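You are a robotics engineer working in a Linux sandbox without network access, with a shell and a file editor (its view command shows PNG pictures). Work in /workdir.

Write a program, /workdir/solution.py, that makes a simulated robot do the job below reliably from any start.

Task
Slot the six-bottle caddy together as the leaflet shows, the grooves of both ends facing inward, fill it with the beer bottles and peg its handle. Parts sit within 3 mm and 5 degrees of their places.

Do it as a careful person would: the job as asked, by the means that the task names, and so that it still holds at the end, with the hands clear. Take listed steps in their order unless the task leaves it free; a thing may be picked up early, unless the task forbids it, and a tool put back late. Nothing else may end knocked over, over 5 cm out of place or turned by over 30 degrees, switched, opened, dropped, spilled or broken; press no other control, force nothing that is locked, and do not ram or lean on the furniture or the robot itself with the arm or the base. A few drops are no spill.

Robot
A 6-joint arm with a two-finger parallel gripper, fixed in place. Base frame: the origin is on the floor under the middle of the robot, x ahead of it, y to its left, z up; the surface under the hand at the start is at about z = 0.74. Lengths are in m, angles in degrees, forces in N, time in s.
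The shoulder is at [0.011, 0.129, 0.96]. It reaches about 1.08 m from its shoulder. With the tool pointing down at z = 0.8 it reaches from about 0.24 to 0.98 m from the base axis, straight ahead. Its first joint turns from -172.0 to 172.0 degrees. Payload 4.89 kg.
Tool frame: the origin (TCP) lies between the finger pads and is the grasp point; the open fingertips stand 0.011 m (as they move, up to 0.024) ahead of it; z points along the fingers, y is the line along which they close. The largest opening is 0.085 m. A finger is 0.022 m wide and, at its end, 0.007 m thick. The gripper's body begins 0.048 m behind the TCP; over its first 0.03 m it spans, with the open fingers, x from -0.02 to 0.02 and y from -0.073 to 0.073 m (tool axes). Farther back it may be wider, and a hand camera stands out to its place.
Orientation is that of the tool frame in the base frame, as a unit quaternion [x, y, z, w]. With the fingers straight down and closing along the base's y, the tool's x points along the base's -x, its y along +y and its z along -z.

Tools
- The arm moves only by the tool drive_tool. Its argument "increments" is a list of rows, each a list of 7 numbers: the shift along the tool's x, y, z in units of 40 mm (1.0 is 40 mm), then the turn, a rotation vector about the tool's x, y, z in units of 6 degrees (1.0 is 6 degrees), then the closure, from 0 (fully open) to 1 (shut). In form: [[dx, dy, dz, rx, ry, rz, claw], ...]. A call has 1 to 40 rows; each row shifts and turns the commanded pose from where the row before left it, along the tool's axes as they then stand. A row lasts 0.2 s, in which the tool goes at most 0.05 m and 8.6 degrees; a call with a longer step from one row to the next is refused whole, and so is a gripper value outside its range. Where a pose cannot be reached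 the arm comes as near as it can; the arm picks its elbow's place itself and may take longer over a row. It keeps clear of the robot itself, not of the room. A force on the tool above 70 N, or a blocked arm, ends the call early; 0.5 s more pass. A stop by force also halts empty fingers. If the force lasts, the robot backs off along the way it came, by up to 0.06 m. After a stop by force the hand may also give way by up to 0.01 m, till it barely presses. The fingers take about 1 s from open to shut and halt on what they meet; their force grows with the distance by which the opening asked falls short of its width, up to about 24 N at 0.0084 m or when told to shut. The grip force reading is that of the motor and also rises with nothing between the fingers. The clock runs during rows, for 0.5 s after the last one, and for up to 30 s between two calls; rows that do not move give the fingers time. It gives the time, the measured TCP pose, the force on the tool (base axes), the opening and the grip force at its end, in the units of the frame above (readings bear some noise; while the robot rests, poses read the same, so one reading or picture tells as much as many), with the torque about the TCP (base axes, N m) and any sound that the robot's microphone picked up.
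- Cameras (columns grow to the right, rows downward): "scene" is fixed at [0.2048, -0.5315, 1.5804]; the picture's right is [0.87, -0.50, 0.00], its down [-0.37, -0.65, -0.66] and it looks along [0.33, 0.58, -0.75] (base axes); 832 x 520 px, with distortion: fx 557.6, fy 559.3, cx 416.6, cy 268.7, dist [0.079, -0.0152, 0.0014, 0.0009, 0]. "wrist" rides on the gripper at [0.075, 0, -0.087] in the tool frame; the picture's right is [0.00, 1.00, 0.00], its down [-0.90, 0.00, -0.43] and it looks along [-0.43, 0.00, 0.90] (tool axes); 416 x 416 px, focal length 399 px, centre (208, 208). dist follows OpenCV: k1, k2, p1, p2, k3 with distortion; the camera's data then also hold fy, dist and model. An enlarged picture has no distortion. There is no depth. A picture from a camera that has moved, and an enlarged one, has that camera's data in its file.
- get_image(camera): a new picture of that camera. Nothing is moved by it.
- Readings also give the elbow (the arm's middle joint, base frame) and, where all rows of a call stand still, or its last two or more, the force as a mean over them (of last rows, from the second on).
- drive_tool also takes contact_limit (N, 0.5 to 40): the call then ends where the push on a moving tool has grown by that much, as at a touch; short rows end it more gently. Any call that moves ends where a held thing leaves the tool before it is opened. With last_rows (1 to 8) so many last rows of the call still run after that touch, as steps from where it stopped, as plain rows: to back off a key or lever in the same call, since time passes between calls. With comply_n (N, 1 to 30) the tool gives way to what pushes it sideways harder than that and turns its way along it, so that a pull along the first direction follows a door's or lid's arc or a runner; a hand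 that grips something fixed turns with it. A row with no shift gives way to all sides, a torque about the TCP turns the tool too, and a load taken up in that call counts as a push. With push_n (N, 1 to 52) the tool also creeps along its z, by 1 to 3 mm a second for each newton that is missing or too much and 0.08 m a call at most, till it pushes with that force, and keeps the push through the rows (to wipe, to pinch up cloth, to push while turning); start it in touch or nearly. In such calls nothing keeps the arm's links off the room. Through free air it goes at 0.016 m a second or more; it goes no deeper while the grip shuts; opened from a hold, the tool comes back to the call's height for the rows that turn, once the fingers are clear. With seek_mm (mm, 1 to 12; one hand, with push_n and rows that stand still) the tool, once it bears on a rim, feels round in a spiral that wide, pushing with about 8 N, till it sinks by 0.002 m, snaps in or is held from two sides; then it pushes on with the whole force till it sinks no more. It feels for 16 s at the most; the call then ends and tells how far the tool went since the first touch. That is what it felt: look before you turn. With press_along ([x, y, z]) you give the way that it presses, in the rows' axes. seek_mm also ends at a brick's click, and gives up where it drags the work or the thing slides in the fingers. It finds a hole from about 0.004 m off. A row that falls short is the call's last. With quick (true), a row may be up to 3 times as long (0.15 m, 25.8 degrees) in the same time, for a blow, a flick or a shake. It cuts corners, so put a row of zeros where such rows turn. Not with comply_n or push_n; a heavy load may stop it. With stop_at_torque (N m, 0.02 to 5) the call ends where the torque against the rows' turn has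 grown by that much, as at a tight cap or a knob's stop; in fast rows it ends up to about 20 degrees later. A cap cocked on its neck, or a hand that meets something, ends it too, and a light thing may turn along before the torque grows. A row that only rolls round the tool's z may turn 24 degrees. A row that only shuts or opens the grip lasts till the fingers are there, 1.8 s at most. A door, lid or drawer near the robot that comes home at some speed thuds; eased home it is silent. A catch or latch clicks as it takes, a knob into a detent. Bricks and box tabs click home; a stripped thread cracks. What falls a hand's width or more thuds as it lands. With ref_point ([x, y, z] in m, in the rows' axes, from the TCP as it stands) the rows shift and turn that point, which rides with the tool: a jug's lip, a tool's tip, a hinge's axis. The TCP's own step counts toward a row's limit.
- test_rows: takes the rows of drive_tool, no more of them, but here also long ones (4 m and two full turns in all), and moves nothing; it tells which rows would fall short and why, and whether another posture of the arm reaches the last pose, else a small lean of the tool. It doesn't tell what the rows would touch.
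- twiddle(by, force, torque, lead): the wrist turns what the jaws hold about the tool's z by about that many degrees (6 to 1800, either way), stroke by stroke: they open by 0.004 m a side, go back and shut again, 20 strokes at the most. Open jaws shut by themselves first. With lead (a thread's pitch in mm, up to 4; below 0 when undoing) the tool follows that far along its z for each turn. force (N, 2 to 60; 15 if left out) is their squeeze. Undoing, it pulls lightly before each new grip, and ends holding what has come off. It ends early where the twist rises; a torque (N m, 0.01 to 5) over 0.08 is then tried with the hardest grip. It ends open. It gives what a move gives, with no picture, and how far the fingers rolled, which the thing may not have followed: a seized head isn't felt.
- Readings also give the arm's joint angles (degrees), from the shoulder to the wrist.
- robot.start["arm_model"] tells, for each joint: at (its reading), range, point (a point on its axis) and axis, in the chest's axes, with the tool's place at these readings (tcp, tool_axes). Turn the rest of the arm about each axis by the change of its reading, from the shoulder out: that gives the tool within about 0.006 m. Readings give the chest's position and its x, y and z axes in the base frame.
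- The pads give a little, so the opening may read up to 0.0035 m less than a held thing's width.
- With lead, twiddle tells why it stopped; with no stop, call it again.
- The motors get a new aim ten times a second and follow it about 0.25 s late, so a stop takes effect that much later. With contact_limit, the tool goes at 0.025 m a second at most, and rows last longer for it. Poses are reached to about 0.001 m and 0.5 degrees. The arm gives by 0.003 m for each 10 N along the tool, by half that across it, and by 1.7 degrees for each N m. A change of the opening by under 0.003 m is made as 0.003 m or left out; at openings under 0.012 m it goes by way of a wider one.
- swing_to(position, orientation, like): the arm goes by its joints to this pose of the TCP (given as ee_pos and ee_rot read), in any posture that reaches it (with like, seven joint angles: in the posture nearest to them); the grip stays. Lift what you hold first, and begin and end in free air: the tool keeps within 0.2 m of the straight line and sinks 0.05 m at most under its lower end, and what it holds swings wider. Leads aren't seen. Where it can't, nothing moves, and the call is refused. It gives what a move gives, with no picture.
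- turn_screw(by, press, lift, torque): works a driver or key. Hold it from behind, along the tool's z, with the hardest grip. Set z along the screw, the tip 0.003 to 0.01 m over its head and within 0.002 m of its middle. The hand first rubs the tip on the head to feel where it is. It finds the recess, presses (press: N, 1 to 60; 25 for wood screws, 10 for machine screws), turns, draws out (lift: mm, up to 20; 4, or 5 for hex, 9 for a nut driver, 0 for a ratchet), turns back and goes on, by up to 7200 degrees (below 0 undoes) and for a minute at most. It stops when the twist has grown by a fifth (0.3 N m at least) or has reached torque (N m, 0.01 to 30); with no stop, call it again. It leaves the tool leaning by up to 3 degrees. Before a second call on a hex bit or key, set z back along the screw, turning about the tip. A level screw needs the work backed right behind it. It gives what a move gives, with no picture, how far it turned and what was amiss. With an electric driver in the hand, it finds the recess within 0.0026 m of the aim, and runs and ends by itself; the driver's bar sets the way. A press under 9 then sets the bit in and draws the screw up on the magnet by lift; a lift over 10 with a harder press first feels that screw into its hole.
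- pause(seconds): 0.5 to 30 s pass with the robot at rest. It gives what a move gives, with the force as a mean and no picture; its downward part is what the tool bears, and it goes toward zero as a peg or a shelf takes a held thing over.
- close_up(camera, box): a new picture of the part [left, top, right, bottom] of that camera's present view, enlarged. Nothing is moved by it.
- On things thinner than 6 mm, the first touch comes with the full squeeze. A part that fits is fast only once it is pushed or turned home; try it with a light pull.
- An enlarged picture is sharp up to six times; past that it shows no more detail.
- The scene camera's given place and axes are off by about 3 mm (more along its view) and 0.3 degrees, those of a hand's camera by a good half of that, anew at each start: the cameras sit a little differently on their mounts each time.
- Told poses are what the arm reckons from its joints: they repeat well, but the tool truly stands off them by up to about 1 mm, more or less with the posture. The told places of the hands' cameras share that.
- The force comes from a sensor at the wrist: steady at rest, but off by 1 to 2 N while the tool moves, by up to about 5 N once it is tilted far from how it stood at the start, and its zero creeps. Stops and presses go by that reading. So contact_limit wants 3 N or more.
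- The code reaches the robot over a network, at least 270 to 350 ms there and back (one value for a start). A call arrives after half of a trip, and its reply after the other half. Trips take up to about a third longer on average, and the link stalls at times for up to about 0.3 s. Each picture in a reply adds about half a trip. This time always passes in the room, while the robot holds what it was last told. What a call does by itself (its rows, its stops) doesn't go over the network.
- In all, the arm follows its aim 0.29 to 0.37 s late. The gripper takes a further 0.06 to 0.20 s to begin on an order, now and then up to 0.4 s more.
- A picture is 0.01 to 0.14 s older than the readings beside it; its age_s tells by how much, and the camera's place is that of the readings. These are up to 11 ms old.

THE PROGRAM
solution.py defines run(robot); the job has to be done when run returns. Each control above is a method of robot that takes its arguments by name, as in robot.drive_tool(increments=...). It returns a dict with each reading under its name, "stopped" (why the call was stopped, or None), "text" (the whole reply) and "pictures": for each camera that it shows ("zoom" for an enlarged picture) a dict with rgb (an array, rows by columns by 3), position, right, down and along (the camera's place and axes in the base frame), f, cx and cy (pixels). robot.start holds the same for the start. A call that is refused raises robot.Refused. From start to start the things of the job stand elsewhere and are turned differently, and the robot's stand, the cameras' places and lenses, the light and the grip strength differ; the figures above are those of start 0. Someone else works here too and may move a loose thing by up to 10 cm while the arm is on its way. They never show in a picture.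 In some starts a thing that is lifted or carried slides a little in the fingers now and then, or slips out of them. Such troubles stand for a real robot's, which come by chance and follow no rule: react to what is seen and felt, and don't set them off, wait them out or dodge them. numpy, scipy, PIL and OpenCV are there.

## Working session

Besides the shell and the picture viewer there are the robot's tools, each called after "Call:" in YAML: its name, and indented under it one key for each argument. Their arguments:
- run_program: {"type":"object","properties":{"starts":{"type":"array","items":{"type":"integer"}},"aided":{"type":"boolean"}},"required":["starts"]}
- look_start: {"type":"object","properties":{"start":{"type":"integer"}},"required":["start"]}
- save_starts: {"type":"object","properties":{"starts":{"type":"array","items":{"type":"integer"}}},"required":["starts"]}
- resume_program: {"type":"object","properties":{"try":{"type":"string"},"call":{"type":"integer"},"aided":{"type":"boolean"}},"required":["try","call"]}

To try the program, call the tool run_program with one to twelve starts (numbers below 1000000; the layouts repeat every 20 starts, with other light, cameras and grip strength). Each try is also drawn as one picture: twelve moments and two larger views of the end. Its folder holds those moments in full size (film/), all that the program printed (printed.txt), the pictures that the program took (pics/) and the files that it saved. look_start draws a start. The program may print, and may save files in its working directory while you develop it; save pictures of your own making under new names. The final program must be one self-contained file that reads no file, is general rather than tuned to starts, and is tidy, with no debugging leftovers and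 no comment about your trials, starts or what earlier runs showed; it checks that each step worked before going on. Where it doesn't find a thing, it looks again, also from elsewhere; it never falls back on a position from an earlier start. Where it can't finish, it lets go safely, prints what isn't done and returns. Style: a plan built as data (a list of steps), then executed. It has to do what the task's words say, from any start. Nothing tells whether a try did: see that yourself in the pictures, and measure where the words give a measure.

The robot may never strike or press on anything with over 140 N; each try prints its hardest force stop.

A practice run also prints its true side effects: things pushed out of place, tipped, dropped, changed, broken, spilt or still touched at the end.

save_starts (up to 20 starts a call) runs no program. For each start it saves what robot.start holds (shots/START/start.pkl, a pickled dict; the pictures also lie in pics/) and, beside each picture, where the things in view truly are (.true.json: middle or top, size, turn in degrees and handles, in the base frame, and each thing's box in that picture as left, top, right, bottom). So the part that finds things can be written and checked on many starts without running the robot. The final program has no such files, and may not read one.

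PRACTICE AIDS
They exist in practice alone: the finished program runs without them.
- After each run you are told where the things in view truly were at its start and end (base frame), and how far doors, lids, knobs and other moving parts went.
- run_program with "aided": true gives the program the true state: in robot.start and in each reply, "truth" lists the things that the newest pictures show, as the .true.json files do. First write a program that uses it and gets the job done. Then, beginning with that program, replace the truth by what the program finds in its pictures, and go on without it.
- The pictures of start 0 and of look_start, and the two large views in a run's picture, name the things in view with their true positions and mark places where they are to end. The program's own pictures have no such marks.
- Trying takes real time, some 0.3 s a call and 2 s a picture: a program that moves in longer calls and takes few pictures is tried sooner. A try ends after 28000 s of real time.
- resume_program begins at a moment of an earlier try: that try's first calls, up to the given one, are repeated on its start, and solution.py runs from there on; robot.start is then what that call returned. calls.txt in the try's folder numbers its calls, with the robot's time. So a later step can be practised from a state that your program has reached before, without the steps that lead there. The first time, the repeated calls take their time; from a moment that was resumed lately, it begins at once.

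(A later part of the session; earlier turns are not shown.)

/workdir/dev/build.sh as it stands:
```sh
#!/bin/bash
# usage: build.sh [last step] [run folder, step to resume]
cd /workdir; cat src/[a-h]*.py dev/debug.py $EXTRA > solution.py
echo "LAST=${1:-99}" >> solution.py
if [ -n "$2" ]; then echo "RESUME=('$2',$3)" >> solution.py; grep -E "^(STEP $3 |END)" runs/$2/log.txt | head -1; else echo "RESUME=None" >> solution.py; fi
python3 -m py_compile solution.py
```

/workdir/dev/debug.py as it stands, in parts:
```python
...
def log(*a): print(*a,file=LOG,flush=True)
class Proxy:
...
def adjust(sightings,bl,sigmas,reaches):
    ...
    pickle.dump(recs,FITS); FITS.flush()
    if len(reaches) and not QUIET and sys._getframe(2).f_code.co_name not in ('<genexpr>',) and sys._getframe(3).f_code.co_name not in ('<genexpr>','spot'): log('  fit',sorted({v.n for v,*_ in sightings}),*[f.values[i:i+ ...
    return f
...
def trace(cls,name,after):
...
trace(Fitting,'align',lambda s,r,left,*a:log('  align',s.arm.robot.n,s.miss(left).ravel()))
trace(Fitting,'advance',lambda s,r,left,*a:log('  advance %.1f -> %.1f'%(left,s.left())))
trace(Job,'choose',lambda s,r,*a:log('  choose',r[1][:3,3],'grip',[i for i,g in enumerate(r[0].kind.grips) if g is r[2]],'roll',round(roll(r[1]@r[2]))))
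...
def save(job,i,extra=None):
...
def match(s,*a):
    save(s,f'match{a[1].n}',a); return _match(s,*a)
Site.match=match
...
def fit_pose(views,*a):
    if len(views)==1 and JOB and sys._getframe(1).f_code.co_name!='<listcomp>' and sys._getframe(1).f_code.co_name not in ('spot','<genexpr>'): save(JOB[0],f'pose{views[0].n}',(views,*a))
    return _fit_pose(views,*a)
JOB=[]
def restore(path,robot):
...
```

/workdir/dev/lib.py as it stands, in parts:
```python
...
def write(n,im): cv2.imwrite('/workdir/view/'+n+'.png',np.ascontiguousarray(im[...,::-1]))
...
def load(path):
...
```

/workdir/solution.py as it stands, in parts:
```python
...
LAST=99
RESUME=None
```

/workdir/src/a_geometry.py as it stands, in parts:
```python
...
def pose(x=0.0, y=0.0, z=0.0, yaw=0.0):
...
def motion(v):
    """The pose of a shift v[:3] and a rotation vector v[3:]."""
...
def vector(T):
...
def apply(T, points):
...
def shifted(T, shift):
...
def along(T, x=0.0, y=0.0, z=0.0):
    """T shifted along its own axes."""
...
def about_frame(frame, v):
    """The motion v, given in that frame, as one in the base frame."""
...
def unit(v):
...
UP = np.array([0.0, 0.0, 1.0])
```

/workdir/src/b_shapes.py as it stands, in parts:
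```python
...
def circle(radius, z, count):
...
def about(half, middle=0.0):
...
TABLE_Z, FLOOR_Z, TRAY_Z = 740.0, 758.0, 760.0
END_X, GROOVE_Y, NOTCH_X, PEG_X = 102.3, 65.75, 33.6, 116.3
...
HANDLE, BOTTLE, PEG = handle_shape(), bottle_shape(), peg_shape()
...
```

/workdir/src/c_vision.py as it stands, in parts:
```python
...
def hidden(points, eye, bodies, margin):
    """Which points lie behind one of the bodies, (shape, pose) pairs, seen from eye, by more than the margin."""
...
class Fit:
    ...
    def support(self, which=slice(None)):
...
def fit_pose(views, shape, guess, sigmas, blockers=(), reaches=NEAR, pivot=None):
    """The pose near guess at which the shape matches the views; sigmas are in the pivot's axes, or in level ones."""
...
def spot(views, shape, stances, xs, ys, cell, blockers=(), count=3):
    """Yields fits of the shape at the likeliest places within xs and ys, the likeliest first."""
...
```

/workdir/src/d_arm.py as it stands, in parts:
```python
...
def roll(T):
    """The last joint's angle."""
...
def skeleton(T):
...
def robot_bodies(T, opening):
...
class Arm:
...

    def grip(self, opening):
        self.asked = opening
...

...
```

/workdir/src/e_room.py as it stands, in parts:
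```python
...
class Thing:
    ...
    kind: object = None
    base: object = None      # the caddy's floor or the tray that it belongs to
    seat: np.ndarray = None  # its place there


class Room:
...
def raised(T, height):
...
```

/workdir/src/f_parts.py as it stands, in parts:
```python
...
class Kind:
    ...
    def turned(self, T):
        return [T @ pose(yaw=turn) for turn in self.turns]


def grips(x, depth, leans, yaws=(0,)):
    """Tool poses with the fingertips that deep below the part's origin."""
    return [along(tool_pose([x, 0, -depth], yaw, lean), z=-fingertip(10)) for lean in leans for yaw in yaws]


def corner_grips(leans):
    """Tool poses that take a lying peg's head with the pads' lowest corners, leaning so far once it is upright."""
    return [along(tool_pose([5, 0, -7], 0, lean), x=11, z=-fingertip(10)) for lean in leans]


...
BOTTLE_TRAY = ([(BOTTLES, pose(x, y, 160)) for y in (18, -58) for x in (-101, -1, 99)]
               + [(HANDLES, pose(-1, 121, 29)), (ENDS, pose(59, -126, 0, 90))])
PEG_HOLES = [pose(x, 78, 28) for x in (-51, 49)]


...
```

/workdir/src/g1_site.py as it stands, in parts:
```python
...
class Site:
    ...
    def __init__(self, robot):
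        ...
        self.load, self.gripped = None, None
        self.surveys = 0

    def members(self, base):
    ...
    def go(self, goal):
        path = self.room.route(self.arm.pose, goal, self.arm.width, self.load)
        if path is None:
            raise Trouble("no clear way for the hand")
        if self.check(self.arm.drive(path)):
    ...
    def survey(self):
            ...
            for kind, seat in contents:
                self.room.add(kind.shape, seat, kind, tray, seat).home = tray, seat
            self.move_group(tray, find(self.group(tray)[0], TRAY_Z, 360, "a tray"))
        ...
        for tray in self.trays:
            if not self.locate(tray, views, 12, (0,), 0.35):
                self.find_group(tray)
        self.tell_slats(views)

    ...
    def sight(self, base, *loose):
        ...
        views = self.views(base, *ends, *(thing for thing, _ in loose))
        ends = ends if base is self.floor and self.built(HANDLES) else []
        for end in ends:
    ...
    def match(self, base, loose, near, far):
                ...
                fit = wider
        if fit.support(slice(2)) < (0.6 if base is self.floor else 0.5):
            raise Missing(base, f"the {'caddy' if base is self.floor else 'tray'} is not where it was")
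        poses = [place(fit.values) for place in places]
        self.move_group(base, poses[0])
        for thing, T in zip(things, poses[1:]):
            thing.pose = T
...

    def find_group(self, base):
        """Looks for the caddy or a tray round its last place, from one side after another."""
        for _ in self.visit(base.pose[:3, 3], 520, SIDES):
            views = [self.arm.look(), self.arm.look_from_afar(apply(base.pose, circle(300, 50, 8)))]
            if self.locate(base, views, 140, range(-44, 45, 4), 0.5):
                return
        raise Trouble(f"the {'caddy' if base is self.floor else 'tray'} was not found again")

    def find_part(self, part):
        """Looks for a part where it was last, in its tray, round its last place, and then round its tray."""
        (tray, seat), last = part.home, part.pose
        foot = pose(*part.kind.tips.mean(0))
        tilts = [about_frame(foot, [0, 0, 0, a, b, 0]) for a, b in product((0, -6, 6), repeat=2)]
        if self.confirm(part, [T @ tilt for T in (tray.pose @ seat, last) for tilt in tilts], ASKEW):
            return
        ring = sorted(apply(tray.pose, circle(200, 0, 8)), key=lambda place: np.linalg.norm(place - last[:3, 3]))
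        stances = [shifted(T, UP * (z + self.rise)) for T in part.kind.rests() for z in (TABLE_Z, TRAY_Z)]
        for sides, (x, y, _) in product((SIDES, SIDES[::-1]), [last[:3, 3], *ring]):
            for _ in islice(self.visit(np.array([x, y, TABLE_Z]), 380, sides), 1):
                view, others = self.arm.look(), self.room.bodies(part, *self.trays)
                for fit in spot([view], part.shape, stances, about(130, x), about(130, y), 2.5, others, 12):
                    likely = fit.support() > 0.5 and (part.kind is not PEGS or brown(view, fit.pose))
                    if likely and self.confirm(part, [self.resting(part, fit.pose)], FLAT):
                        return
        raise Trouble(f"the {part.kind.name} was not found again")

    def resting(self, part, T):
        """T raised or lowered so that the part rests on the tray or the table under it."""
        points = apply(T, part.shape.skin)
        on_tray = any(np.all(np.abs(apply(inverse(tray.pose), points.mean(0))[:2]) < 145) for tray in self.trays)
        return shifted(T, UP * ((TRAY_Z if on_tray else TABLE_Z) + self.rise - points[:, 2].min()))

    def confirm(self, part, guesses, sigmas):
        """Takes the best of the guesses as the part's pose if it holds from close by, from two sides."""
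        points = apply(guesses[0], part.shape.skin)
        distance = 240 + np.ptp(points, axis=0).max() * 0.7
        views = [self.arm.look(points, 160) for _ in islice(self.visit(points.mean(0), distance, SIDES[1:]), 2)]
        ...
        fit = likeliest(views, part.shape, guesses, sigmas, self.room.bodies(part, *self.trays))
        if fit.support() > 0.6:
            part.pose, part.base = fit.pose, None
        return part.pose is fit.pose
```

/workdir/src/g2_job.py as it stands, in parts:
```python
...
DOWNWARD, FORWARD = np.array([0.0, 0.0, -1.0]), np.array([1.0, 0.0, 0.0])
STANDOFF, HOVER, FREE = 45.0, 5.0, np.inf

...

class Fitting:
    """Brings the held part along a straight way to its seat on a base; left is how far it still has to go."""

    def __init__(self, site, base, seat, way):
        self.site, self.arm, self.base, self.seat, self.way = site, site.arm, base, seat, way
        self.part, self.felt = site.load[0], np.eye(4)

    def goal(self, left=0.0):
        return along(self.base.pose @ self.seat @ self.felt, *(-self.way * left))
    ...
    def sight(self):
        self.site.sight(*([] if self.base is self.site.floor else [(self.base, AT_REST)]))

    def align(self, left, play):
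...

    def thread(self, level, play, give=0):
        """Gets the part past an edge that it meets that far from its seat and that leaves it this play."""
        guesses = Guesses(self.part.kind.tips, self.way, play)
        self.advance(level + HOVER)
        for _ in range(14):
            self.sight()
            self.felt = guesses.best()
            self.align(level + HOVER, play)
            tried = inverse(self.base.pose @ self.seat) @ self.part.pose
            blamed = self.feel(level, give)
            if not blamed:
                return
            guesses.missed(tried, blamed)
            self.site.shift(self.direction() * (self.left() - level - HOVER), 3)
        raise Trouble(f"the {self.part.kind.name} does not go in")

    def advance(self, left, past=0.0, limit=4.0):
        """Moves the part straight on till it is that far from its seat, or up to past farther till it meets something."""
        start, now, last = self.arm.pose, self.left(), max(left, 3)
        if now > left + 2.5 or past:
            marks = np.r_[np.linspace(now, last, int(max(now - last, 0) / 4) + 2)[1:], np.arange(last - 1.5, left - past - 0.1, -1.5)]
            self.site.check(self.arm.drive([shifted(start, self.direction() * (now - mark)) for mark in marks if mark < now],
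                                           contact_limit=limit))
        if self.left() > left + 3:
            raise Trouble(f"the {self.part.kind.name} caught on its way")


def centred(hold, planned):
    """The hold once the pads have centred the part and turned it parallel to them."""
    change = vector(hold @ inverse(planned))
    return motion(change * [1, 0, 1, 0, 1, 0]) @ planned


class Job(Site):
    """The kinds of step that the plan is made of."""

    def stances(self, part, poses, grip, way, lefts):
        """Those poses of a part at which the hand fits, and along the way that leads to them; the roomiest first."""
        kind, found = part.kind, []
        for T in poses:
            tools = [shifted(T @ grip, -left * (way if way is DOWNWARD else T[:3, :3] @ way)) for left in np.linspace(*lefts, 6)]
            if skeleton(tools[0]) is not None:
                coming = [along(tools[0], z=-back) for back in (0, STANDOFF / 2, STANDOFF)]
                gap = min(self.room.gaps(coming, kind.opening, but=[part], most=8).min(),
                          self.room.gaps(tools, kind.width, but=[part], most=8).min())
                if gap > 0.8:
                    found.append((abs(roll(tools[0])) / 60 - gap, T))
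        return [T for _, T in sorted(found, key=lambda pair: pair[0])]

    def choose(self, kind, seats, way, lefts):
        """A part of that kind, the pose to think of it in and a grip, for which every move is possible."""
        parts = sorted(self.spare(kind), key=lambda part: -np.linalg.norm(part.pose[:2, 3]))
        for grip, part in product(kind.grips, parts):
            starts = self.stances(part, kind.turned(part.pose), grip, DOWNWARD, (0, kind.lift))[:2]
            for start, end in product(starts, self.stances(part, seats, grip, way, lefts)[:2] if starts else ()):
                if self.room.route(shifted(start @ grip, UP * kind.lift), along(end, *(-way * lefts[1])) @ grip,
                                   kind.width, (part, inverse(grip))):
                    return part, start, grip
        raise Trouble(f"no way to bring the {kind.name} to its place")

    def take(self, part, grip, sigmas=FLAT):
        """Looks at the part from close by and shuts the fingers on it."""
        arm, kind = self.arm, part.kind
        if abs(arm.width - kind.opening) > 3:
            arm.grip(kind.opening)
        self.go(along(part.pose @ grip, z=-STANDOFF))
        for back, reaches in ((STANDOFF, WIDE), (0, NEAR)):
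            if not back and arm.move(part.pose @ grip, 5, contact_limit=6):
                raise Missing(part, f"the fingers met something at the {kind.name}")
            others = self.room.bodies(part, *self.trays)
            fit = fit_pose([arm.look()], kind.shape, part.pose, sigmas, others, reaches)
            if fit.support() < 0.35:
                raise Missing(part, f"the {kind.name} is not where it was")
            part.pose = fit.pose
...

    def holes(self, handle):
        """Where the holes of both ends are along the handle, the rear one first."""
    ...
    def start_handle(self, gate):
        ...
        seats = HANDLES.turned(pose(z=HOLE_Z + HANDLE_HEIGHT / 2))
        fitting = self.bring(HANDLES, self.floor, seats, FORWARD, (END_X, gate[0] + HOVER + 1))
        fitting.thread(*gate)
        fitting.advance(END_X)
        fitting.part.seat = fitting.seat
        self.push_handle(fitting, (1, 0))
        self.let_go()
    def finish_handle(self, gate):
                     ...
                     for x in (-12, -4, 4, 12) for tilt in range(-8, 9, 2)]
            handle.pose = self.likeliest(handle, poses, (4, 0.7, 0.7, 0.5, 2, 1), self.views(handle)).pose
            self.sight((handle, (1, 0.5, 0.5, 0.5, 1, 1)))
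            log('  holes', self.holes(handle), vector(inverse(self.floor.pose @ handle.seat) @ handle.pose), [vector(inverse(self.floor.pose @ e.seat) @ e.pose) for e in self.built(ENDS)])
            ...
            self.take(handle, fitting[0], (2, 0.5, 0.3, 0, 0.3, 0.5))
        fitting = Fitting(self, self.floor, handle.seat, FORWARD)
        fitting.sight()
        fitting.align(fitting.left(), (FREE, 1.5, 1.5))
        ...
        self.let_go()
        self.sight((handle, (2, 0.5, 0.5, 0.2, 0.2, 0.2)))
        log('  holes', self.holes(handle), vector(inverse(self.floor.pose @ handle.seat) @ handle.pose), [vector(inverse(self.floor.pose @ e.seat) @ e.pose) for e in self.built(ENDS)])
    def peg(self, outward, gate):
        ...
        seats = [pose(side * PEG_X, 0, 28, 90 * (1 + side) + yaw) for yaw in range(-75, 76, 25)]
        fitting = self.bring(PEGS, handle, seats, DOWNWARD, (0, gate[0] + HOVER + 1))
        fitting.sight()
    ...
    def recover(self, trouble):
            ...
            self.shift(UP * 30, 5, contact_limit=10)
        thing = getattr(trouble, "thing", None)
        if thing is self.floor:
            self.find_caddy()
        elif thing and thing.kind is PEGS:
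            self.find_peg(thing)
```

```bash
cd /workdir; cat > /tmp/sub.py <<'E'
def sub(f,a,b):
    f='/workdir/src/'+f if not f.startswith('/') else f
    s=open(f).read(); assert s.count(a)==1,(f,a,s.count(a)); open(f,'w').write(s.replace(a,b))
def cut(f,a,b,new):
    f='/workdir/src/'+f
    s=open(f).read(); i=s.index(a); j=s.index(b,i) if b else len(s); open(f,'w').write(s[:i]+new+s[j:])
E
python3 - <<'E'
exec(open('/tmp/sub.py').read())
sub('e_room.py','''    base: object = None      # the caddy's floor or the tray that it belongs to
    seat: np.ndarray = None  # its place there
''','''    home: tuple = None       # its tray and its place there
    base: object = None      # the tray or the caddy's floor that it now sits on
    seat: np.ndarray = None  # its place on the floor, once it is built in
''')
sub('d_arm.py','''    def grip(self, opening):''','''    def pads(self):
        """The frame between the pads about which a held part can turn."""
        return along(self.pose, z=14)

    def grip(self, opening):''')
f='g1_site.py'
sub(f,"self.room.add(kind.shape, seat, kind, tray, seat).home = tray, seat","self.room.add(kind.shape, seat, kind, (tray, seat), tray)")
sub(f,'''            if not self.locate(tray, views, 12, (0,), 0.35):
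                self.find_group(tray)
''','''            if not self.locate(tray, views, 12, (0,), 0.35):
                raise Trouble("a tray has moved")
''')
sub(f,'''        if fit.support(slice(2)) < (0.6 if base is self.floor else 0.5):
            raise Missing(base, f"the {'caddy' if base is self.floor else 'tray'} is not where it was")
        poses = [place(fit.values) for place in places]
        self.move_group(base, poses[0])
''','''        if base is self.floor and fit.support(slice(2)) < 0.6:
            raise Missing(base, "the caddy is not where it was")
        poses = [place(fit.values) for place in places]
        if fit.support(slice(2)) > 0.4:
            self.move_group(base, poses[0])
''')
cut(f,'    def find_group(','    def confirm(','''    def find_group(self, base):
        """Looks for the caddy or a tray round its last place, from one side after another."""
        for _ in self.visit(base.pose[:3, 3], 520, SIDES):
            views = [self.arm.look(), self.arm.look_from_afar(apply(base.pose, circle(300, 50, 8)))]
            if self.locate(base, views, 140, range(-44, 45, 4), 0.5):
                return

    def find_part(self, part):
        """Looks for a part in its tray and where it was last, then round that place, and then round its tray."""
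        tray, seat = part.home
        self.find_group(tray)
        last, foot = part.pose, pose(*part.kind.tips.mean(0))
        tilts = [about_frame(foot, [0, 0, 0, a, b, 0]) for a, b in product((0, -6, 6), repeat=2)]
        for T in [tray.pose @ seat] + [last] * (part.base is not tray):
            if self.confirm(part, [T @ tilt for tilt in tilts], ASKEW):
                return
        ring = sorted(apply(tray.pose, circle(200, 0, 8)), key=lambda place: np.linalg.norm(place - last[:3, 3]))
        stances = [shifted(T, UP * (z + self.rise)) for T in part.kind.rests() for z in (TABLE_Z, TRAY_Z)]
        for sides, (x, y, _) in product((SIDES, SIDES[::-1]), [last[:3, 3], *ring]):
            for _ in islice(self.visit(np.array([x, y, TABLE_Z]), 380, sides), 1):
                view, others = self.arm.look(), self.room.bodies(part, *self.trays)
                for fit in spot([view], part.shape, stances, about(130, x), about(130, y), 2.5, others, 16):
                    log('  part?', view.n, fit.pose[:3, 3], fit.pose[2, 2], '%.2f' % fit.support(), fit.shown, self.rests(part, fit.pose), brown(view, fit.pose))
                    if fit.support() > 0.5 and self.rests(part, fit.pose) and (part.kind is not PEGS or brown(view, fit.pose)):
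                        turned = [along(fit.pose, z=z) @ motion([0, 0, 0, 180, 0, 0]) for z in (-28, -43.5)]
                        if self.confirm(part, [fit.pose] + turned * int(fit.pose[2, 2] < 0.5), FLAT):
                            return
        raise Trouble(f"the {part.kind.name} was not found again")

    def rests(self, part, T):
        """Whether the part at T rests on the tray or the table under it."""
        points = apply(T, part.shape.skin)
        on_tray = any(np.all(np.abs(apply(inverse(tray.pose), points.mean(0))[:2]) < (154, 144)) for tray in self.trays)
        return abs((TRAY_Z if on_tray else TABLE_Z) + self.rise - points[:, 2].min()) < 5

''')
sub(f,'''        if fit.support() > 0.6:
            part.pose, part.base = fit.pose, None''','''        log('  confirm', [v.n for v in views], vector(fit.pose), fit.agreed / (fit.shown + 3))
        if fit.support() > 0.6:
            part.pose, part.base = fit.pose, None''')
f='f_parts.py'
sub(f,'''        return [T @ pose(yaw=turn) for turn in self.turns]
''','''        return [T @ pose(yaw=turn) for turn in self.turns]

    def is_round(self):
        return self.turns is ROUND

    def rests(self):
        """The poses, on the level z = 0, in which a stray part can still be taken."""
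        poses = [pose(yaw=a) for a in range(0, 360 // len(self.turns), 8)]
        if self.is_round():
            poses = [np.eye(4)] + [pose(yaw=a) @ motion([0, 0, 0, 0, 90, 0]) for a in range(0, 360, 15)]
        return [shifted(T, -UP * apply(T, self.shape.skin)[:, 2].min()) for T in poses]
''')
sub(f,'''               + [(HANDLES, pose(-1, 121, 29)), (ENDS, pose(59, -126, 0, 90))])
PEG_HOLES = [pose(x, 78, 28) for x in (-51, 49)]
''','''               + [(PEGS, pose(x, 78, 28)) for x in (-51, 49)]
               + [(HANDLES, pose(-1, 121, 29)), (ENDS, pose(59, -126, 0, 90))])
''')
f='g2_job.py'
cut(f,'class Fitting:','    def goal(','''class Fitting:
    """Brings the held part along a straight way to its seat on a base; left is how far it still has to go."""

    def __init__(self, site, base, seat, way, start):
        self.site, self.arm, self.base, self.seat, self.way, self.start = site, site.arm, base, seat, way, start
        self.part, self.felt = site.load[0], np.eye(4)

''')
sub(f,'''        self.site.sight(*([] if self.base is self.site.floor else [(self.base, AT_REST)]))
''','''        self.site.sight(self.site.floor, *([] if self.base is self.site.floor else [(self.base, AT_REST)]))

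    def back_out(self, left):
        if self.left() < left - 1:
            self.site.shift(self.direction() * (self.left() - left), 3)
''')
cut(f,'    def thread(','def centred(','''    def thread(self, level, play, give=0):
        """Gets the part past an edge that it meets that far from its seat and that leaves it this play."""
        guesses = Guesses(self.part.kind.tips, self.way, play)
        self.advance(level + HOVER, slack=12)
        if self.left() > level + HOVER + 2.5:
            self.site.gripped = inverse(self.arm.pose) @ shifted(self.part.pose, self.direction() * (self.left() - level))
            self.site.shift(self.direction() * -HOVER, 3)
        for _ in range(14):
            self.sight()
            self.felt = guesses.best()
            self.align(level + HOVER, play)
            tried = inverse(self.base.pose @ self.seat) @ self.part.pose
            blamed = self.feel(level, give)
            if not blamed:
                return
            guesses.missed(tried, blamed)
            self.back_out(level + HOVER)
        raise Trouble(f"the {self.part.kind.name} does not go in")

    def advance(self, left, past=0.0, limit=4.0, slack=3.0):
        """Moves the part straight on till it is that far from its seat, or up to past farther till it meets something.

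        After a light touch it goes on as long as it gets farther; it may end short by the slack.
        """
        before = np.inf
        while left + 2.5 < self.left() < before - 1.5 or past and before == np.inf:
            start, before, slow = self.arm.pose, self.left(), max(left, 3)
            marks = np.r_[np.linspace(before, slow, int(max(before - slow, 0) / 4) + 2)[1:],
                          np.arange(slow - 1.5, left - past - 0.1, -1.5)]
            path = [shifted(start, self.direction() * (before - mark)) for mark in marks if mark < before]
            self.site.check(self.arm.drive(path, contact_limit=limit))
        if self.left() > left + slack:
            raise Trouble(f"the {self.part.kind.name} caught on its way")


''')
cut(f,'class Job(','    def holes(','''class Job(Site):
    """The kinds of step that the plan is made of."""

    fitting = None

    def stances(self, part, poses, grip, way, lefts, clearance=0.8):
        """Those poses of a part at which the hand fits, and along the way that leads to them; the roomiest first."""
        kind, found = part.kind, []
        for T in poses:
            back = -way if way is DOWNWARD else -T[:3, :3] @ way
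            tools = [shifted(T @ grip, back * left) for left in np.linspace(*lefts, 6)]
            if skeleton(tools[0]) is not None:
                coming = [along(tools[0], z=-share * STANDOFF) for share in (0, 0.5, 1)]
                gap = min(self.room.gaps(coming, kind.opening, but=[part], most=8).min(),
                          self.room.gaps(tools, kind.width, but=[part], most=8).min())
                if gap > clearance:
                    found.append((abs(roll(tools[0])) / 60 - gap, T))
        return [T for _, T in sorted(found, key=lambda pair: pair[0])]

    def choose(self, kind, seats, way, lefts):
        """A part of that kind, the pose to think of it in and a grip, for which every move is possible."""
        parts = [part for part in self.spare(kind) if part.base is None] or self.spare(kind)
        parts.sort(key=lambda part: -np.linalg.norm(part.pose[:2, 3]))
        for clearance, grip, part in product((0.8, -1), kind.grips, parts):
            starts = self.stances(part, kind.turned(part.pose), grip, DOWNWARD, (0, kind.lift), clearance)[:2]
            ends = self.stances(part, seats, grip, way, lefts, clearance)[:2] if starts else ()
            for start, end in product(starts, ends):
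                if self.room.route(shifted(start @ grip, UP * kind.lift), along(end, *(-way * lefts[1])) @ grip,
                                   kind.width, (part, inverse(grip))):
                    return part, start, grip
        raise Trouble(f"no way to bring the {kind.name} to its place")

    def take(self, part, grip, sigmas=FLAT):
        """Looks at the part from close by and shuts the fingers on it."""
        arm, kind = self.arm, part.kind

        def look():
            fit = fit_pose([arm.look()], kind.shape, part.pose, sigmas, self.room.bodies(part, *self.trays))
            if fit.support() < 0.35:
                raise Missing(part, f"the {kind.name} is not where it was")
            part.pose = fit.pose

        if abs(arm.width - kind.opening) > 3:
            arm.grip(kind.opening)
        self.go(along(part.pose @ grip, z=-STANDOFF))
        if part.base in self.trays:
            self.sight(part.base)
        look()
        if arm.move(part.pose @ grip, 5, contact_limit=6) and arm.move(part.pose @ grip, 3, contact_limit=6):
            raise Missing(part, f"the fingers met something at the {kind.name}")
        look()
        arm.grip(0)
        if abs(arm.width - kind.width) > 3.5:
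            raise Missing(part, f"the fingers missed the {kind.name}")
        self.gripped = centred(inverse(arm.pose) @ part.pose, inverse(grip))
        self.load = part, self.gripped

    def let_go(self):
        part, self.load, self.fitting = self.load[0], None, None
        self.arm.grip(part.kind.opening)
        self.arm.move(along(self.arm.pose, z=-STANDOFF), 8)

    def show(self, tool):
        """Holds the part up at that tool pose, turned broadside to the scene camera, and measures the hold."""
        (part, hold), eye = self.load, np.array(self.arm.scene["position"]) * 1000
        middle = pose(*apply(tool @ hold, part.shape.skin).mean(0))
        poses = {turn: about_frame(middle, [0, 0, 0, 0, 0, turn]) @ tool for turn in range(-80, 81, 20)}

        def worth(turn):
            T = poses[turn]
            seen = 1 - hidden(apply(T @ hold, part.shape.skin), eye, robot_bodies(T, self.arm.width), 0).mean()
            facing = 1 if part.kind.is_round() else abs(T[:3, 1] @ unit((eye - middle[:3, 3]) * [1, 1, 0]))
            return seen * min(facing, 0.75) - abs(turn) / 600

        if next(self.tour((poses[turn] for turn in sorted(poses, key=worth, reverse=True)), 5), None) is not None:
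            self.sight(self.floor)

    def bring(self, kind, base, seats, way, lefts):
        """Takes a part, unless one is held, and brings it to where its way into one of the seats begins."""
        if not self.load:
            part, start, grip = self.choose(kind, [base.pose @ seat for seat in seats], way, lefts)
            part.pose = start
            self.take(part, grip)
            part.base = None
            self.shift((part.pose[:3, 2] if part.pose[2, 2] > 0.9 else UP) * kind.lift, 4)
        part, hold = self.load
        ends = self.stances(part, [base.pose @ seat for seat in seats], inverse(hold), way, lefts, -6)
        if not ends:
            raise Trouble(f"no room for the hand at the place of the {kind.name}")
        fitting = Fitting(self, base, inverse(base.pose) @ ends[0], way, lefts[1])
        hover = fitting.goal(fitting.start)
        top = max(apply(thing.pose, thing.shape.skin)[:, 2].max() for thing in (self.floor, *self.built()))
        rise = max(top + 20 - apply(hover, part.shape.skin)[:, 2].min(), 10)
        self.show(raised(hover @ inverse(hold), (hover @ inverse(hold))[2, 3] + rise))
        self.go(fitting.goal(fitting.start) @ inverse(self.load[1]))
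        self.fitting = fitting
        return fitting

    def lower(self, kind, base, seats, gates):
        """Lowers a part of that kind to one of the seats, past the gates: (distance from the seat, play) pairs."""
        fitting = self.bring(kind, base, seats, DOWNWARD, (0, gates[0][0] + LEAD_IN))
        for gate in gates:
            fitting.thread(*gate)
        fitting.advance(0, 8, kind.push, min(gates[-1][0] / 2, 10))
        part, seat = fitting.part, base.pose @ fitting.seat
        self.let_go()
        part.pose = seat @ pose(*(inverse(seat) @ part.pose)[:2, 3])
        part.base, part.seat = self.floor, inverse(self.floor.pose) @ seat
        self.make_sure(part)

    def make_sure(self, part):
        """Checks that a part that was let go sits in its place."""
        seen = self.sight(self.floor, (part, AT_REST))[0] > 0.4 or self.confirm(part, [part.pose], AT_REST)
        miss = vector(inverse(self.floor.pose @ part.seat) @ part.pose)
        log('  placed', miss, 'floor', vector(self.floor.pose))
        good = seen and np.linalg.norm(miss[:3]) < 3 and np.linalg.norm(miss[3:]) < 5
        part.base = self.floor if good else None
        if not good:
            text = f"the {part.kind.name} does not sit in its place"
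            raise Trouble(text) if seen else Missing(part, text)

    def place(self, kind, seat, gates):
        self.lower(kind, self.floor, kind.turned(seat), gates)

''')
sub(f,'STANDOFF, HOVER, FREE = 45.0, 5.0, np.inf','STANDOFF, LEAD_IN, HOVER, FREE = 45.0, 14.0, 5.0, np.inf')
sub(f,"(END_X, gate[0] + HOVER + 1))","(END_X, gate[0] + LEAD_IN))")
sub(f,'''        fitting.advance(END_X)
        fitting.part.seat = fitting.seat
''','''        fitting.advance(END_X, limit=5)
        fitting.part.base, fitting.part.seat = self.floor, fitting.seat
''')
sub(f,'''            handle.pose = self.likeliest(handle, poses, (4, 0.7, 0.7, 0.5, 2, 1), self.views(handle)).pose
            self.sight((handle, (1, 0.5, 0.5, 0.5, 1, 1)))''','''            views = self.views(self.floor, handle)
            handle.pose = likeliest(views, HANDLE, poses, (4, 0.7, 0.7, 0.5, 2, 1), self.room.bodies(handle)).pose
            self.sight(self.floor, (handle, (1, 0.5, 0.5, 0.5, 1, 1)))''')
sub(f,"fitting = Fitting(self, self.floor, handle.seat, FORWARD)\n","fitting = self.fitting = Fitting(self, self.floor, handle.seat, FORWARD, gate[0] + LEAD_IN)\n")
sub(f,"self.sight((handle, (2, 0.5, 0.5, 0.2, 0.2, 0.2)))","self.sight(self.floor, (handle, (2, 0.5, 0.5, 0.2, 0.2, 0.2)))")
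cut(f,"        fitting = self.bring(PEGS",None,'''        self.lower(PEGS, handle, seats, [gate])

    def recover(self, trouble):
        """Gets clear, back along the way in, and looks for what went missing."""
        arm, fitting, self.fitting = self.arm, self.fitting, None
        if self.load and fitting:
            fitting.back_out(fitting.start)
        elif not self.load:
            arm.grip(max(arm.width + 12, 30) if arm.asked == 0 else arm.asked)
            if self.room.gaps([arm.pose], arm.width)[0] < 10:
                arm.move(along(arm.pose, z=-STANDOFF), 5, contact_limit=10)
        thing = getattr(trouble, "thing", None)
        if thing is self.floor:
            self.find_group(thing)
        elif thing and thing.base is not self.floor:
            self.find_part(thing)

    def withdraw(self):
        """Sets down what is still held, where it came from, and takes the hand clear."""
        if self.load and self.load[0].base is None:
            part, hold = self.load
            tray, seat = part.home
            for _ in self.tour((along(T, z=part.kind.lift + 10) @ inverse(hold) for T in part.kind.turned(tray.pose @ seat)), 0):
                self.shift(DOWNWARD * (part.kind.lift + 12), 2, contact_limit=4)
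                break
            else:
                return
        if self.load:
            self.let_go()
        self.park()


''')
sub(f,'''        thing = getattr(trouble, "thing", None)
        if thing is self.floor:
            self.find_group(thing)
        elif thing and thing.base is not self.floor:
            self.find_part(thing)
''','''        if isinstance(trouble, Missing) and trouble.thing is self.floor:
            self.find_group(self.floor)
        elif isinstance(trouble, Missing) and trouble.thing.base is not self.floor:
            self.find_part(trouble.thing)
''')
s=open('src/h_plan.py').read().rstrip('\n')+'''


def carry_out(job, action, arguments):
    """Tries a step a few times; gives what stood in its way, if it can't be done."""
    trouble = None
    for _ in range(5):
        try:
            if trouble:
                job.recover(trouble)
            return action(job, *arguments)
        except (Trouble, job.arm.robot.Refused) as new:
            trouble = new
    return trouble


def run(robot):
    job = Job(robot)
    for done, (_, action, *arguments) in enumerate(PLAN):
        trouble = carry_out(job, action, arguments)
        if trouble:
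            print(f"Stopped: {trouble}. Not done: {', '.join(name for name, *_ in PLAN[done:])}.")
            break
    else:
        print("The caddy is built, filled and pegged.")
    try:
        job.recover(None)
        job.withdraw()
    except (Trouble, robot.Refused) as trouble:
        print(f"The hand could not withdraw: {trouble}.")
'''
open('src/h_plan.py','w').write(s)
E
grep -n "likeliest\|\.seat is\|floor_z" src/*.py
```

```text
src/c_vision.py:67:    """The offset along each normal of the likeliest picture edge within reach, and its strength."""
src/c_vision.py:157:def likeliest(views, shape, guesses, sigmas, blockers=()):
src/c_vision.py:217:    """Yields fits of the shape at the likeliest places within xs and ys, the likeliest first."""
src/g1_site.py:192:            found = likeliest(views, END, leans, (1, 1, 1, 0, 1, 0), self.room.bodies(end)).pose
src/g1_site.py:309:        fit = likeliest(views, part.shape, guesses, sigmas, self.room.bodies(part, *self.trays))
src/g2_job.py:296:            handle.pose = likeliest(views, HANDLE, poses, (4, 0.7, 0.7, 0.5, 2, 1), self.room.bodies(handle)).pose
```

```bash
cd /workdir; python3 - <<'E'
exec(open('/tmp/sub.py').read())
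f='g1_site.py'
sub(f,"        self.surveys = 0\n","        self.surveys, self.ends_lean = 0, False\n")
sub(f,"ends = ends if base is self.floor and self.built(HANDLES) else []","ends = ends if base is self.floor and self.ends_lean else []")
sub(f,'''        if path is None:
            raise Trouble("no clear''','''        if path is None or self.load and self.load[0].base is self.floor:
            raise Trouble("no clear''')
f='g2_job.py'
sub(f,'''        fitting.part.base, fitting.part.seat = self.floor, fitting.seat
        self.push_handle(fitting, (1, 0))
        self.let_go()
''','''        self.ends_lean = True
        self.push_handle(fitting, (1, 0))
        self.let_go()
        fitting.part.base, fitting.part.seat = self.floor, fitting.seat
''')
sub(f,'''        fitting = self.fitting = Fitting(self, self.floor, handle.seat, FORWARD, gate[0] + LEAD_IN)
''','''        fitting = self.fitting = Fitting(self, self.floor, handle.seat, FORWARD)
''')
sub(f,'''    def __init__(self, site, base, seat, way, start):
        self.site, self.arm, self.base, self.seat, self.way, self.start = site, site.arm, base, seat, way, start
        self.part, self.felt = site.load[0], np.eye(4)
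''','''    def __init__(self, site, base, seat, way, start=None):
        self.site, self.arm, self.base, self.seat, self.way = site, site.arm, base, seat, way
        self.part, self.felt = site.load[0], np.eye(4)
        self.start = self.left() if start is None else start
''')
f='/workdir/dev/debug.py'
s=open(f).read(); i=s.index('def run(robot):')
s=s[:i]+'''_recover=Job.recover
def recover(s,e):
    if e:
        r=s.arm.robot; log('TROUBLE',r.n,repr(e)); print(STEP[0],r.n,e); save(s,f'trouble{r.n}',STEP[0])
        r.get_image(camera='wrist'); r.get_image(camera='scene')
    _recover(s,e)
Job.recover=recover
trace(Site,'slid',lambda s,r,*a:r and log('  SLID',vector(inverse(pose(z=14))@s.gripped@inverse(s.load[1])@pose(z=14))))
STEP=[0]
def run(robot):
    robot=Proxy(robot); first=0
    if RESUME: job=restore(f'/workdir/runs/{RESUME[0]}/state{RESUME[1]}.pkl',robot); first=RESUME[1]
    else: job=Job(robot)
    t0=time.time(); JOB.append(job)
    try:
        for i,(name,action,*args) in list(enumerate(PLAN))[first:LAST]:
            STEP[0]=i; save(job,i); log(f'STEP {i} {name} call {robot.n} real {time.time()-t0:.0f} cpu {time.process_time():.0f}')
            e=carry_out(job,action,args)
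            if e: log('GAVE UP',repr(e)); print('gave up',i,e); break
        else: save(job,i+1); print('done')
        log(f'END call {robot.n} real {time.time()-t0:.0f} cpu {time.process_time():.0f}')
        job.recover(None); job.withdraw(); robot.get_image(camera='scene')
    except Exception as e:
        log('FAILED',traceback.format_exc()); print('step',STEP,repr(e))
'''
s=s.replace("save(s,f'match{a[1].n}',a)","save(s,f'match{a[2].n}',a)")
s=s.replace("and sys._getframe(2).f_code.co_name not in ('<genexpr>',) and sys._getframe(3).f_code.co_name not in ('<genexpr>','spot')","and sys._getframe(2).f_code.co_name not in ('<genexpr>',) and sys._getframe(3).f_code.co_name not in ('<genexpr>','spot','slid')")
s=s.replace("('spot','<genexpr>'): save(JOB[0],f'pose","('spot','<genexpr>','calibrate'): save(JOB[0],f'pose")
open(f,'w').write(s)
E
cat > dev/feas.py <<'E'
exec(open('/workdir/dev/lib.py').read())
E
python3 -m pyflakes --version 2>/dev/null; bash dev/build.sh 5 && echo built
```

```text
built
```

Call:
run_program:
  starts: [31]
  aided: true

```text
start 31: the program ran to its end; ended at 95 s after 36 calls; force stops 0; side effects: caddy end0 is still touched; picture: runs/026_start31/film.png
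truly, at the start (base frame, m): caddy floor middle [0.76, 0.034, 0.749], turned -95.0 degrees; caddy end middle [0.782, 0.458, 0.854], turned -90.0 degrees; handle peg middle [0.793, -0.413, 0.762], turned -49.0 degrees; caddy end middle [0.782, -0.386, 0.854], turned 90.0 degrees; handle peg middle [0.596, -0.447, 0.746], turned 8.0 degrees; maple slat middle [0.764, 0.374, 0.765], turned 0.0 degrees; maple slat middle [0.764, 0.272, 0.765], turned 0.0 degrees; red slat middle [0.764, 0.408, 0.765], turned 0.0 degrees; red slat middle [0.764, 0.306, 0.765], turned 0.0 degrees; maple slat middle [0.764, 0.238, 0.765], turned 0.0 degrees; maple slat middle [0.764, 0.34, 0.765], turned 0.0 degrees; long divider middle [0.585, 0.34, 0.784], turned -90.0 degrees; short divider middle [0.629, 0.413, 0.781], turned -90.0 degrees; short divider middle [0.629, 0.267, 0.781], turned -90.0 degrees; small beer bottle middle [0.622, -0.242, 0.837], turned -150.0 degrees; small beer bottle middle [0.722, -0.242, 0.837], turned -125.0 degrees
truly, at the end (base frame, m): caddy floor middle [0.76, 0.034, 0.749], turned -95.0 degrees; caddy end middle [0.769, 0.136, 0.872], turned -95.0 degrees; handle peg middle [0.793, -0.413, 0.762], turned -49.0 degrees; caddy end middle [0.782, -0.386, 0.854], turned 90.0 degrees; handle peg middle [0.596, -0.447, 0.746], turned 8.0 degrees; maple slat middle [0.764, 0.374, 0.765], turned 0.0 degrees; maple slat middle [0.764, 0.272, 0.765], turned 0.0 degrees; red slat middle [0.764, 0.408, 0.765], turned 0.0 degrees; red slat middle [0.764, 0.306, 0.765], turned 0.0 degrees; maple slat middle [0.764, 0.238, 0.765], turned 0.0 degrees; maple slat middle [0.764, 0.34, 0.765], turned 0.0 degrees; long divider middle [0.585, 0.34, 0.784],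 turned -90.0 degrees; short divider middle [0.629, 0.413, 0.781], turned -90.0 degrees; short divider middle [0.629, 0.267, 0.781], turned -90.0 degrees; small beer bottle middle [0.622, -0.242, 0.837], turned -150.0 degrees; small beer bottle middle [0.722, -0.242, 0.837], turned -125.0 degrees
step [1] TypeError("<lambda>() got an unexpected keyword argument 'slack'")
```

```bash
cd /workdir; sed -i "s/lambda s,r,left,\*a:log('  advance/lambda s,r,left,*a,**k:log('  advance/" dev/debug.py; cut -c1-200 runs/026_start31/log.txt | grep -v "^   d" | head -20; bash dev/build.sh
```

```text
STEP 0 find the parts call 0 real 0 cpu 0
  fit [8, 10, 12, 14, 16, 18, 20] [ 1.01  6.26  0.06 -0.   -0.01  0.17] [-0.06  0.81  1.49  0.48  0.16  0.03] sup [0.99 0.88 0.99 0.99 0.98 0.5  0.99] [462 434 370 331 385 474 423] 0.7s
  fit [22] [ 2.41 -1.49 -2.01  0.04  0.19  0.03] sup [0.99] [492] 0.1s
STEP 1 end call 22 real 42 cpu 10
  choose [781.8  456.25 760.38] grip [0] roll 23
  fit [25, 26] [0.87 0.42 0.05 0.   0.   0.08] sup [0.81 0.89] [242 826] 0.2s
  fit [27] [-0.34  0.09  0.23  0.    0.    0.08] sup [0.87] [122] 0.0s
  fit [29] [-0.    0.01  0.23  0.    0.    0.1 ] sup [0.9] [124] 0.0s
  fit [33, 34] [ 0.55 -0.04  0.05  0.01  0.01 -0.01] [-0.18  0.18  0.19 -0.17  0.14 -0.01] sup [0.98 0.99 0.95 0.98] [185 380  83 239] 0.2s
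FAILED Traceback (most recent call last):
  File "solution.py", line 1636, in run
    e=carry_out(job,action,args)
  File "solution.py", line 1531, in carry_out
    return action(job, *arguments)
  File "solution.py", line 1402, in place
    self.lower(kind, self.floor, kind.turned(seat), gates)
    ~~~~~~~~~~^^^^^^^^^^^^^^^^^^^^^^^^^^^^^^^^^^^^^^^^^^^^
  File "solution.py", line 1382, in lower
    fitting.thread(*gate)
    ~~~~~~~~~~~~~~^^^^^^^
```

Call:
run_program:
  starts: [31,26,28,24]
  aided: true

```text
start 31: the program ran to its end; ended at 96 s after 38 calls; force stops 0; side effects: caddy end0 is still touched; picture: runs/027_start31/film.png
truly, at the start (base frame, m): caddy floor middle [0.76, 0.034, 0.749], turned -95.0 degrees; caddy end middle [0.782, 0.458, 0.854], turned -90.0 degrees; handle peg middle [0.793, -0.413, 0.762], turned -49.0 degrees; caddy end middle [0.782, -0.386, 0.854], turned 90.0 degrees; handle peg middle [0.596, -0.447, 0.746], turned 8.0 degrees; maple slat middle [0.764, 0.374, 0.765], turned 0.0 degrees; maple slat middle [0.764, 0.272, 0.765], turned 0.0 degrees; red slat middle [0.764, 0.408, 0.765], turned 0.0 degrees; red slat middle [0.764, 0.306, 0.765], turned 0.0 degrees; maple slat middle [0.764, 0.238, 0.765], turned 0.0 degrees; maple slat middle [0.764, 0.34, 0.765], turned 0.0 degrees; long divider middle [0.585, 0.34, 0.784], turned -90.0 degrees; short divider middle [0.629, 0.413, 0.781], turned -90.0 degrees; short divider middle [0.629, 0.267, 0.781], turned -90.0 degrees; small beer bottle middle [0.622, -0.242, 0.837], turned -150.0 degrees; small beer bottle middle [0.722, -0.242, 0.837], turned -125.0 degrees
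truly, at the end (base frame, m): caddy floor middle [0.76, 0.034, 0.749], turned -95.0 degrees; caddy end middle [0.769, 0.135, 0.872], turned -95.0 degrees; handle peg middle [0.793, -0.413, 0.762], turned -49.0 degrees; caddy end middle [0.782, -0.386, 0.854], turned 90.0 degrees; handle peg middle [0.596, -0.447, 0.746], turned 8.0 degrees; maple slat middle [0.764, 0.374, 0.765], turned 0.0 degrees; maple slat middle [0.764, 0.272, 0.765], turned 0.0 degrees; red slat middle [0.764, 0.408, 0.765], turned 0.0 degrees; red slat middle [0.764, 0.306, 0.765], turned 0.0 degrees; maple slat middle [0.764, 0.238, 0.765], turned 0.0 degrees; maple slat middle [0.764, 0.34, 0.765], turned 0.0 degrees; long divider middle [0.585, 0.34, 0.784], turned -90.0 degrees; short divider middle [0.629, 0.413, 0.781], turned -90.0 degrees; short divider middle [0.629, 0.267, 0.781], turned -90.0 degrees; small beer bottle middle [0.622, -0.242, 0.837], turned -150.0 degrees; small beer bottle middle [0.722, -0.242, 0.837], turned -125.0 degrees
step [1] PicklingError("Can't pickle <class '<run_path>.Fitting'>: import of module '<run_path>' failed")

start 26: the program ran to its end; ended at 106 s after 40 calls; force stops 0; side effects: caddy end0 is still touched; picture: runs/027_start26/film.png
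truly, at the start (base frame, m): caddy floor middle [0.612, 0.131, 0.749], turned -92.0 degrees; caddy end middle [0.661, 0.553, 0.854], turned -94.0 degrees; handle peg middle [0.522, -0.082, 0.766], turned 90.0 degrees; caddy end middle [0.632, -0.286, 0.854], turned 90.0 degrees; maple slat middle [0.638, 0.47, 0.765], turned -4.0 degrees; maple slat middle [0.631, 0.368, 0.765], turned -4.0 degrees; red slat middle [0.64, 0.504, 0.765], turned -4.0 degrees; red slat middle [0.633, 0.402, 0.765], turned -4.0 degrees; maple slat middle [0.629, 0.334, 0.765], turned -4.0 degrees; maple slat middle [0.635, 0.436, 0.765], turned -4.0 degrees; long divider middle [0.457, 0.447, 0.784], turned -94.0 degrees; short divider middle [0.505, 0.517, 0.781], turned -94.0 degrees; short divider middle [0.496, 0.371, 0.781], turned -94.0 degrees; small beer bottle middle [0.472, -0.142, 0.837], turned -150.0 degrees; small beer bottle middle [0.572, -0.142, 0.837], turned -125.0 degrees; small beer bottle middle [0.672, -0.142, 0.837], turned -100.0 degrees
truly, at the end (base frame, m): caddy floor middle [0.612, 0.131, 0.749], turned -92.0 degrees; caddy end middle [0.617, 0.23, 0.867], turned -92.0 degrees; handle peg middle [0.522, -0.082, 0.766], turned 90.0 degrees; caddy end middle [0.632, -0.286, 0.854], turned 90.0 degrees; maple slat middle [0.638, 0.47, 0.765], turned -4.0 degrees; maple slat middle [0.631, 0.368, 0.765], turned -4.0 degrees; red slat middle [0.64, 0.504, 0.765], turned -4.0 degrees; red slat middle [0.633, 0.402, 0.765], turned -4.0 degrees; maple slat middle [0.629, 0.334, 0.765], turned -4.0 degrees; maple slat middle [0.635, 0.436, 0.765], turned -4.0 degrees; long divider middle [0.457, 0.447, 0.784], turned -94.0 degrees; short divider middle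 [0.505, 0.517, 0.781], turned -94.0 degrees; short divider middle [0.496, 0.371, 0.781], turned -94.0 degrees; small beer bottle middle [0.472, -0.142, 0.837], turned -150.0 degrees; small beer bottle middle [0.672, -0.142, 0.837], turned -100.0 degrees; small beer bottle middle [0.472, -0.218, 0.837], turned -75.0 degrees
step [1] PicklingError("Can't pickle <class '<run_path>.Fitting'>: import of module '<run_path>' failed")

start 28: the program ran to its end; ended at 112 s after 41 calls; force stops 0; side effects: caddy end0 is still touched; picture: runs/027_start28/film.png
truly, at the start (base frame, m): caddy floor middle [0.705, 0.06, 0.749], turned -169.0 degrees; caddy end middle [0.742, 0.513, 0.854], turned -88.0 degrees; handle peg middle [0.637, -0.141, 0.766], turned 90.0 degrees; caddy end middle [0.745, -0.346, 0.854], turned 90.0 degrees; handle peg middle [0.737, -0.142, 0.766], turned 90.0 degrees; maple slat middle [0.727, 0.429, 0.765], turned 2.0 degrees; maple slat middle [0.731, 0.327, 0.765], turned 2.0 degrees; red slat middle [0.726, 0.463, 0.765], turned 2.0 degrees; red slat middle [0.73, 0.361, 0.765], turned 2.0 degrees; maple slat middle [0.732, 0.293, 0.765], turned 2.0 degrees; maple slat middle [0.728, 0.395, 0.765], turned 2.0 degrees; long divider middle [0.549, 0.388, 0.784], turned -88.0 degrees; short divider middle [0.59, 0.462, 0.781], turned -88.0 degrees; short divider middle [0.596, 0.317, 0.781], turned -88.0 degrees; small beer bottle middle [0.587, -0.201, 0.837], turned -150.0 degrees; small beer bottle middle [0.687, -0.202, 0.837], turned -125.0 degrees
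truly, at the end (base frame, m): caddy floor middle [0.705, 0.06, 0.749], turned -169.0 degrees; caddy end middle [0.806, 0.079, 0.872], turned -170.0 degrees; handle peg middle [0.637, -0.141, 0.766], turned 90.0 degrees; caddy end middle [0.745, -0.346, 0.854], turned 90.0 degrees; handle peg middle [0.737, -0.142, 0.766], turned 90.0 degrees; maple slat middle [0.727, 0.429, 0.765], turned 2.0 degrees; maple slat middle [0.731, 0.327, 0.765], turned 2.0 degrees; red slat middle [0.726, 0.463, 0.765], turned 2.0 degrees; red slat middle [0.73, 0.361, 0.765], turned 2.0 degrees; maple slat middle [0.732, 0.293, 0.765], turned 2.0 degrees; maple slat middle [0.728, 0.395, 0.765], turned 2.0 degrees; long divider middle [0.549, 0.388, 0.784], turned -88.0 degrees; short divider middle [0.59, 0.462, 0.781], turned -88.0 degrees; short divider middle [0.596, 0.317, 0.781], turned -88.0 degrees; small beer bottle middle [0.587, -0.201, 0.837], turned -150.0 degrees; small beer bottle middle [0.687, -0.202, 0.837], turned -125.0 degrees
step [1] PicklingError("Can't pickle <class '<run_path>.Fitting'>: import of module '<run_path>' failed")

start 24: the program ran to its end; ended at 100 s after 39 calls; force stops 0; side effects: caddy end1 is still touched; picture: runs/027_start24/film.png
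truly, at the start (base frame, m): caddy floor middle [0.748, 0.14, 0.749], turned -88.0 degrees; caddy end middle [0.773, 0.559, 0.854], turned -91.0 degrees; handle peg middle [0.61, -0.356, 0.746], turned 178.0 degrees; caddy end middle [0.776, -0.299, 0.854], turned 87.0 degrees; handle peg middle [0.776, -0.095, 0.766], turned 87.0 degrees; maple slat middle [0.754, 0.475, 0.765], turned -1.0 degrees; maple slat middle [0.753, 0.373, 0.765], turned -1.0 degrees; red slat middle [0.755, 0.509, 0.765], turned -1.0 degrees; red slat middle [0.753, 0.407, 0.765], turned -1.0 degrees; maple slat middle [0.752, 0.339, 0.765], turned -1.0 degrees; maple slat middle [0.754, 0.441, 0.765], turned -1.0 degrees; long divider middle [0.575, 0.444, 0.784], turned -91.0 degrees; short divider middle [0.62, 0.516, 0.781], turned -91.0 degrees; short divider middle [0.618, 0.37, 0.781], turned -91.0 degrees; small beer bottle middle [0.623, -0.147, 0.837], turned -153.0 degrees; small beer bottle middle [0.723, -0.152, 0.837], turned -128.0 degrees
truly, at the end (base frame, m): caddy floor middle [0.748, 0.14, 0.749], turned -88.0 degrees; caddy end middle [0.773, 0.559, 0.854], turned -91.0 degrees; handle peg middle [0.61, -0.356, 0.746], turned 178.0 degrees; caddy end middle [0.744, 0.241, 0.872], turned -88.0 degrees; handle peg middle [0.776, -0.095, 0.766], turned 87.0 degrees; maple slat middle [0.754, 0.475, 0.765], turned -1.0 degrees; maple slat middle [0.753, 0.373, 0.765], turned -1.0 degrees; red slat middle [0.755, 0.509, 0.765], turned -1.0 degrees; red slat middle [0.753, 0.407, 0.765], turned -1.0 degrees; maple slat middle [0.752, 0.339, 0.765], turned -1.0 degrees; maple slat middle [0.754, 0.441, 0.765], turned -1.0 degrees; long divider middle [0.575, 0.444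, 0.784], turned -91.0 degrees; short divider middle [0.62, 0.516, 0.781], turned -91.0 degrees; short divider middle [0.618, 0.37, 0.781], turned -91.0 degrees; small beer bottle middle [0.623, -0.147, 0.837], turned -153.0 degrees; small beer bottle middle [0.723, -0.152, 0.837], turned -128.0 degrees
step [1] PicklingError("Can't pickle <class '<run_path>.Fitting'>: import of module '<run_path>' failed")
```

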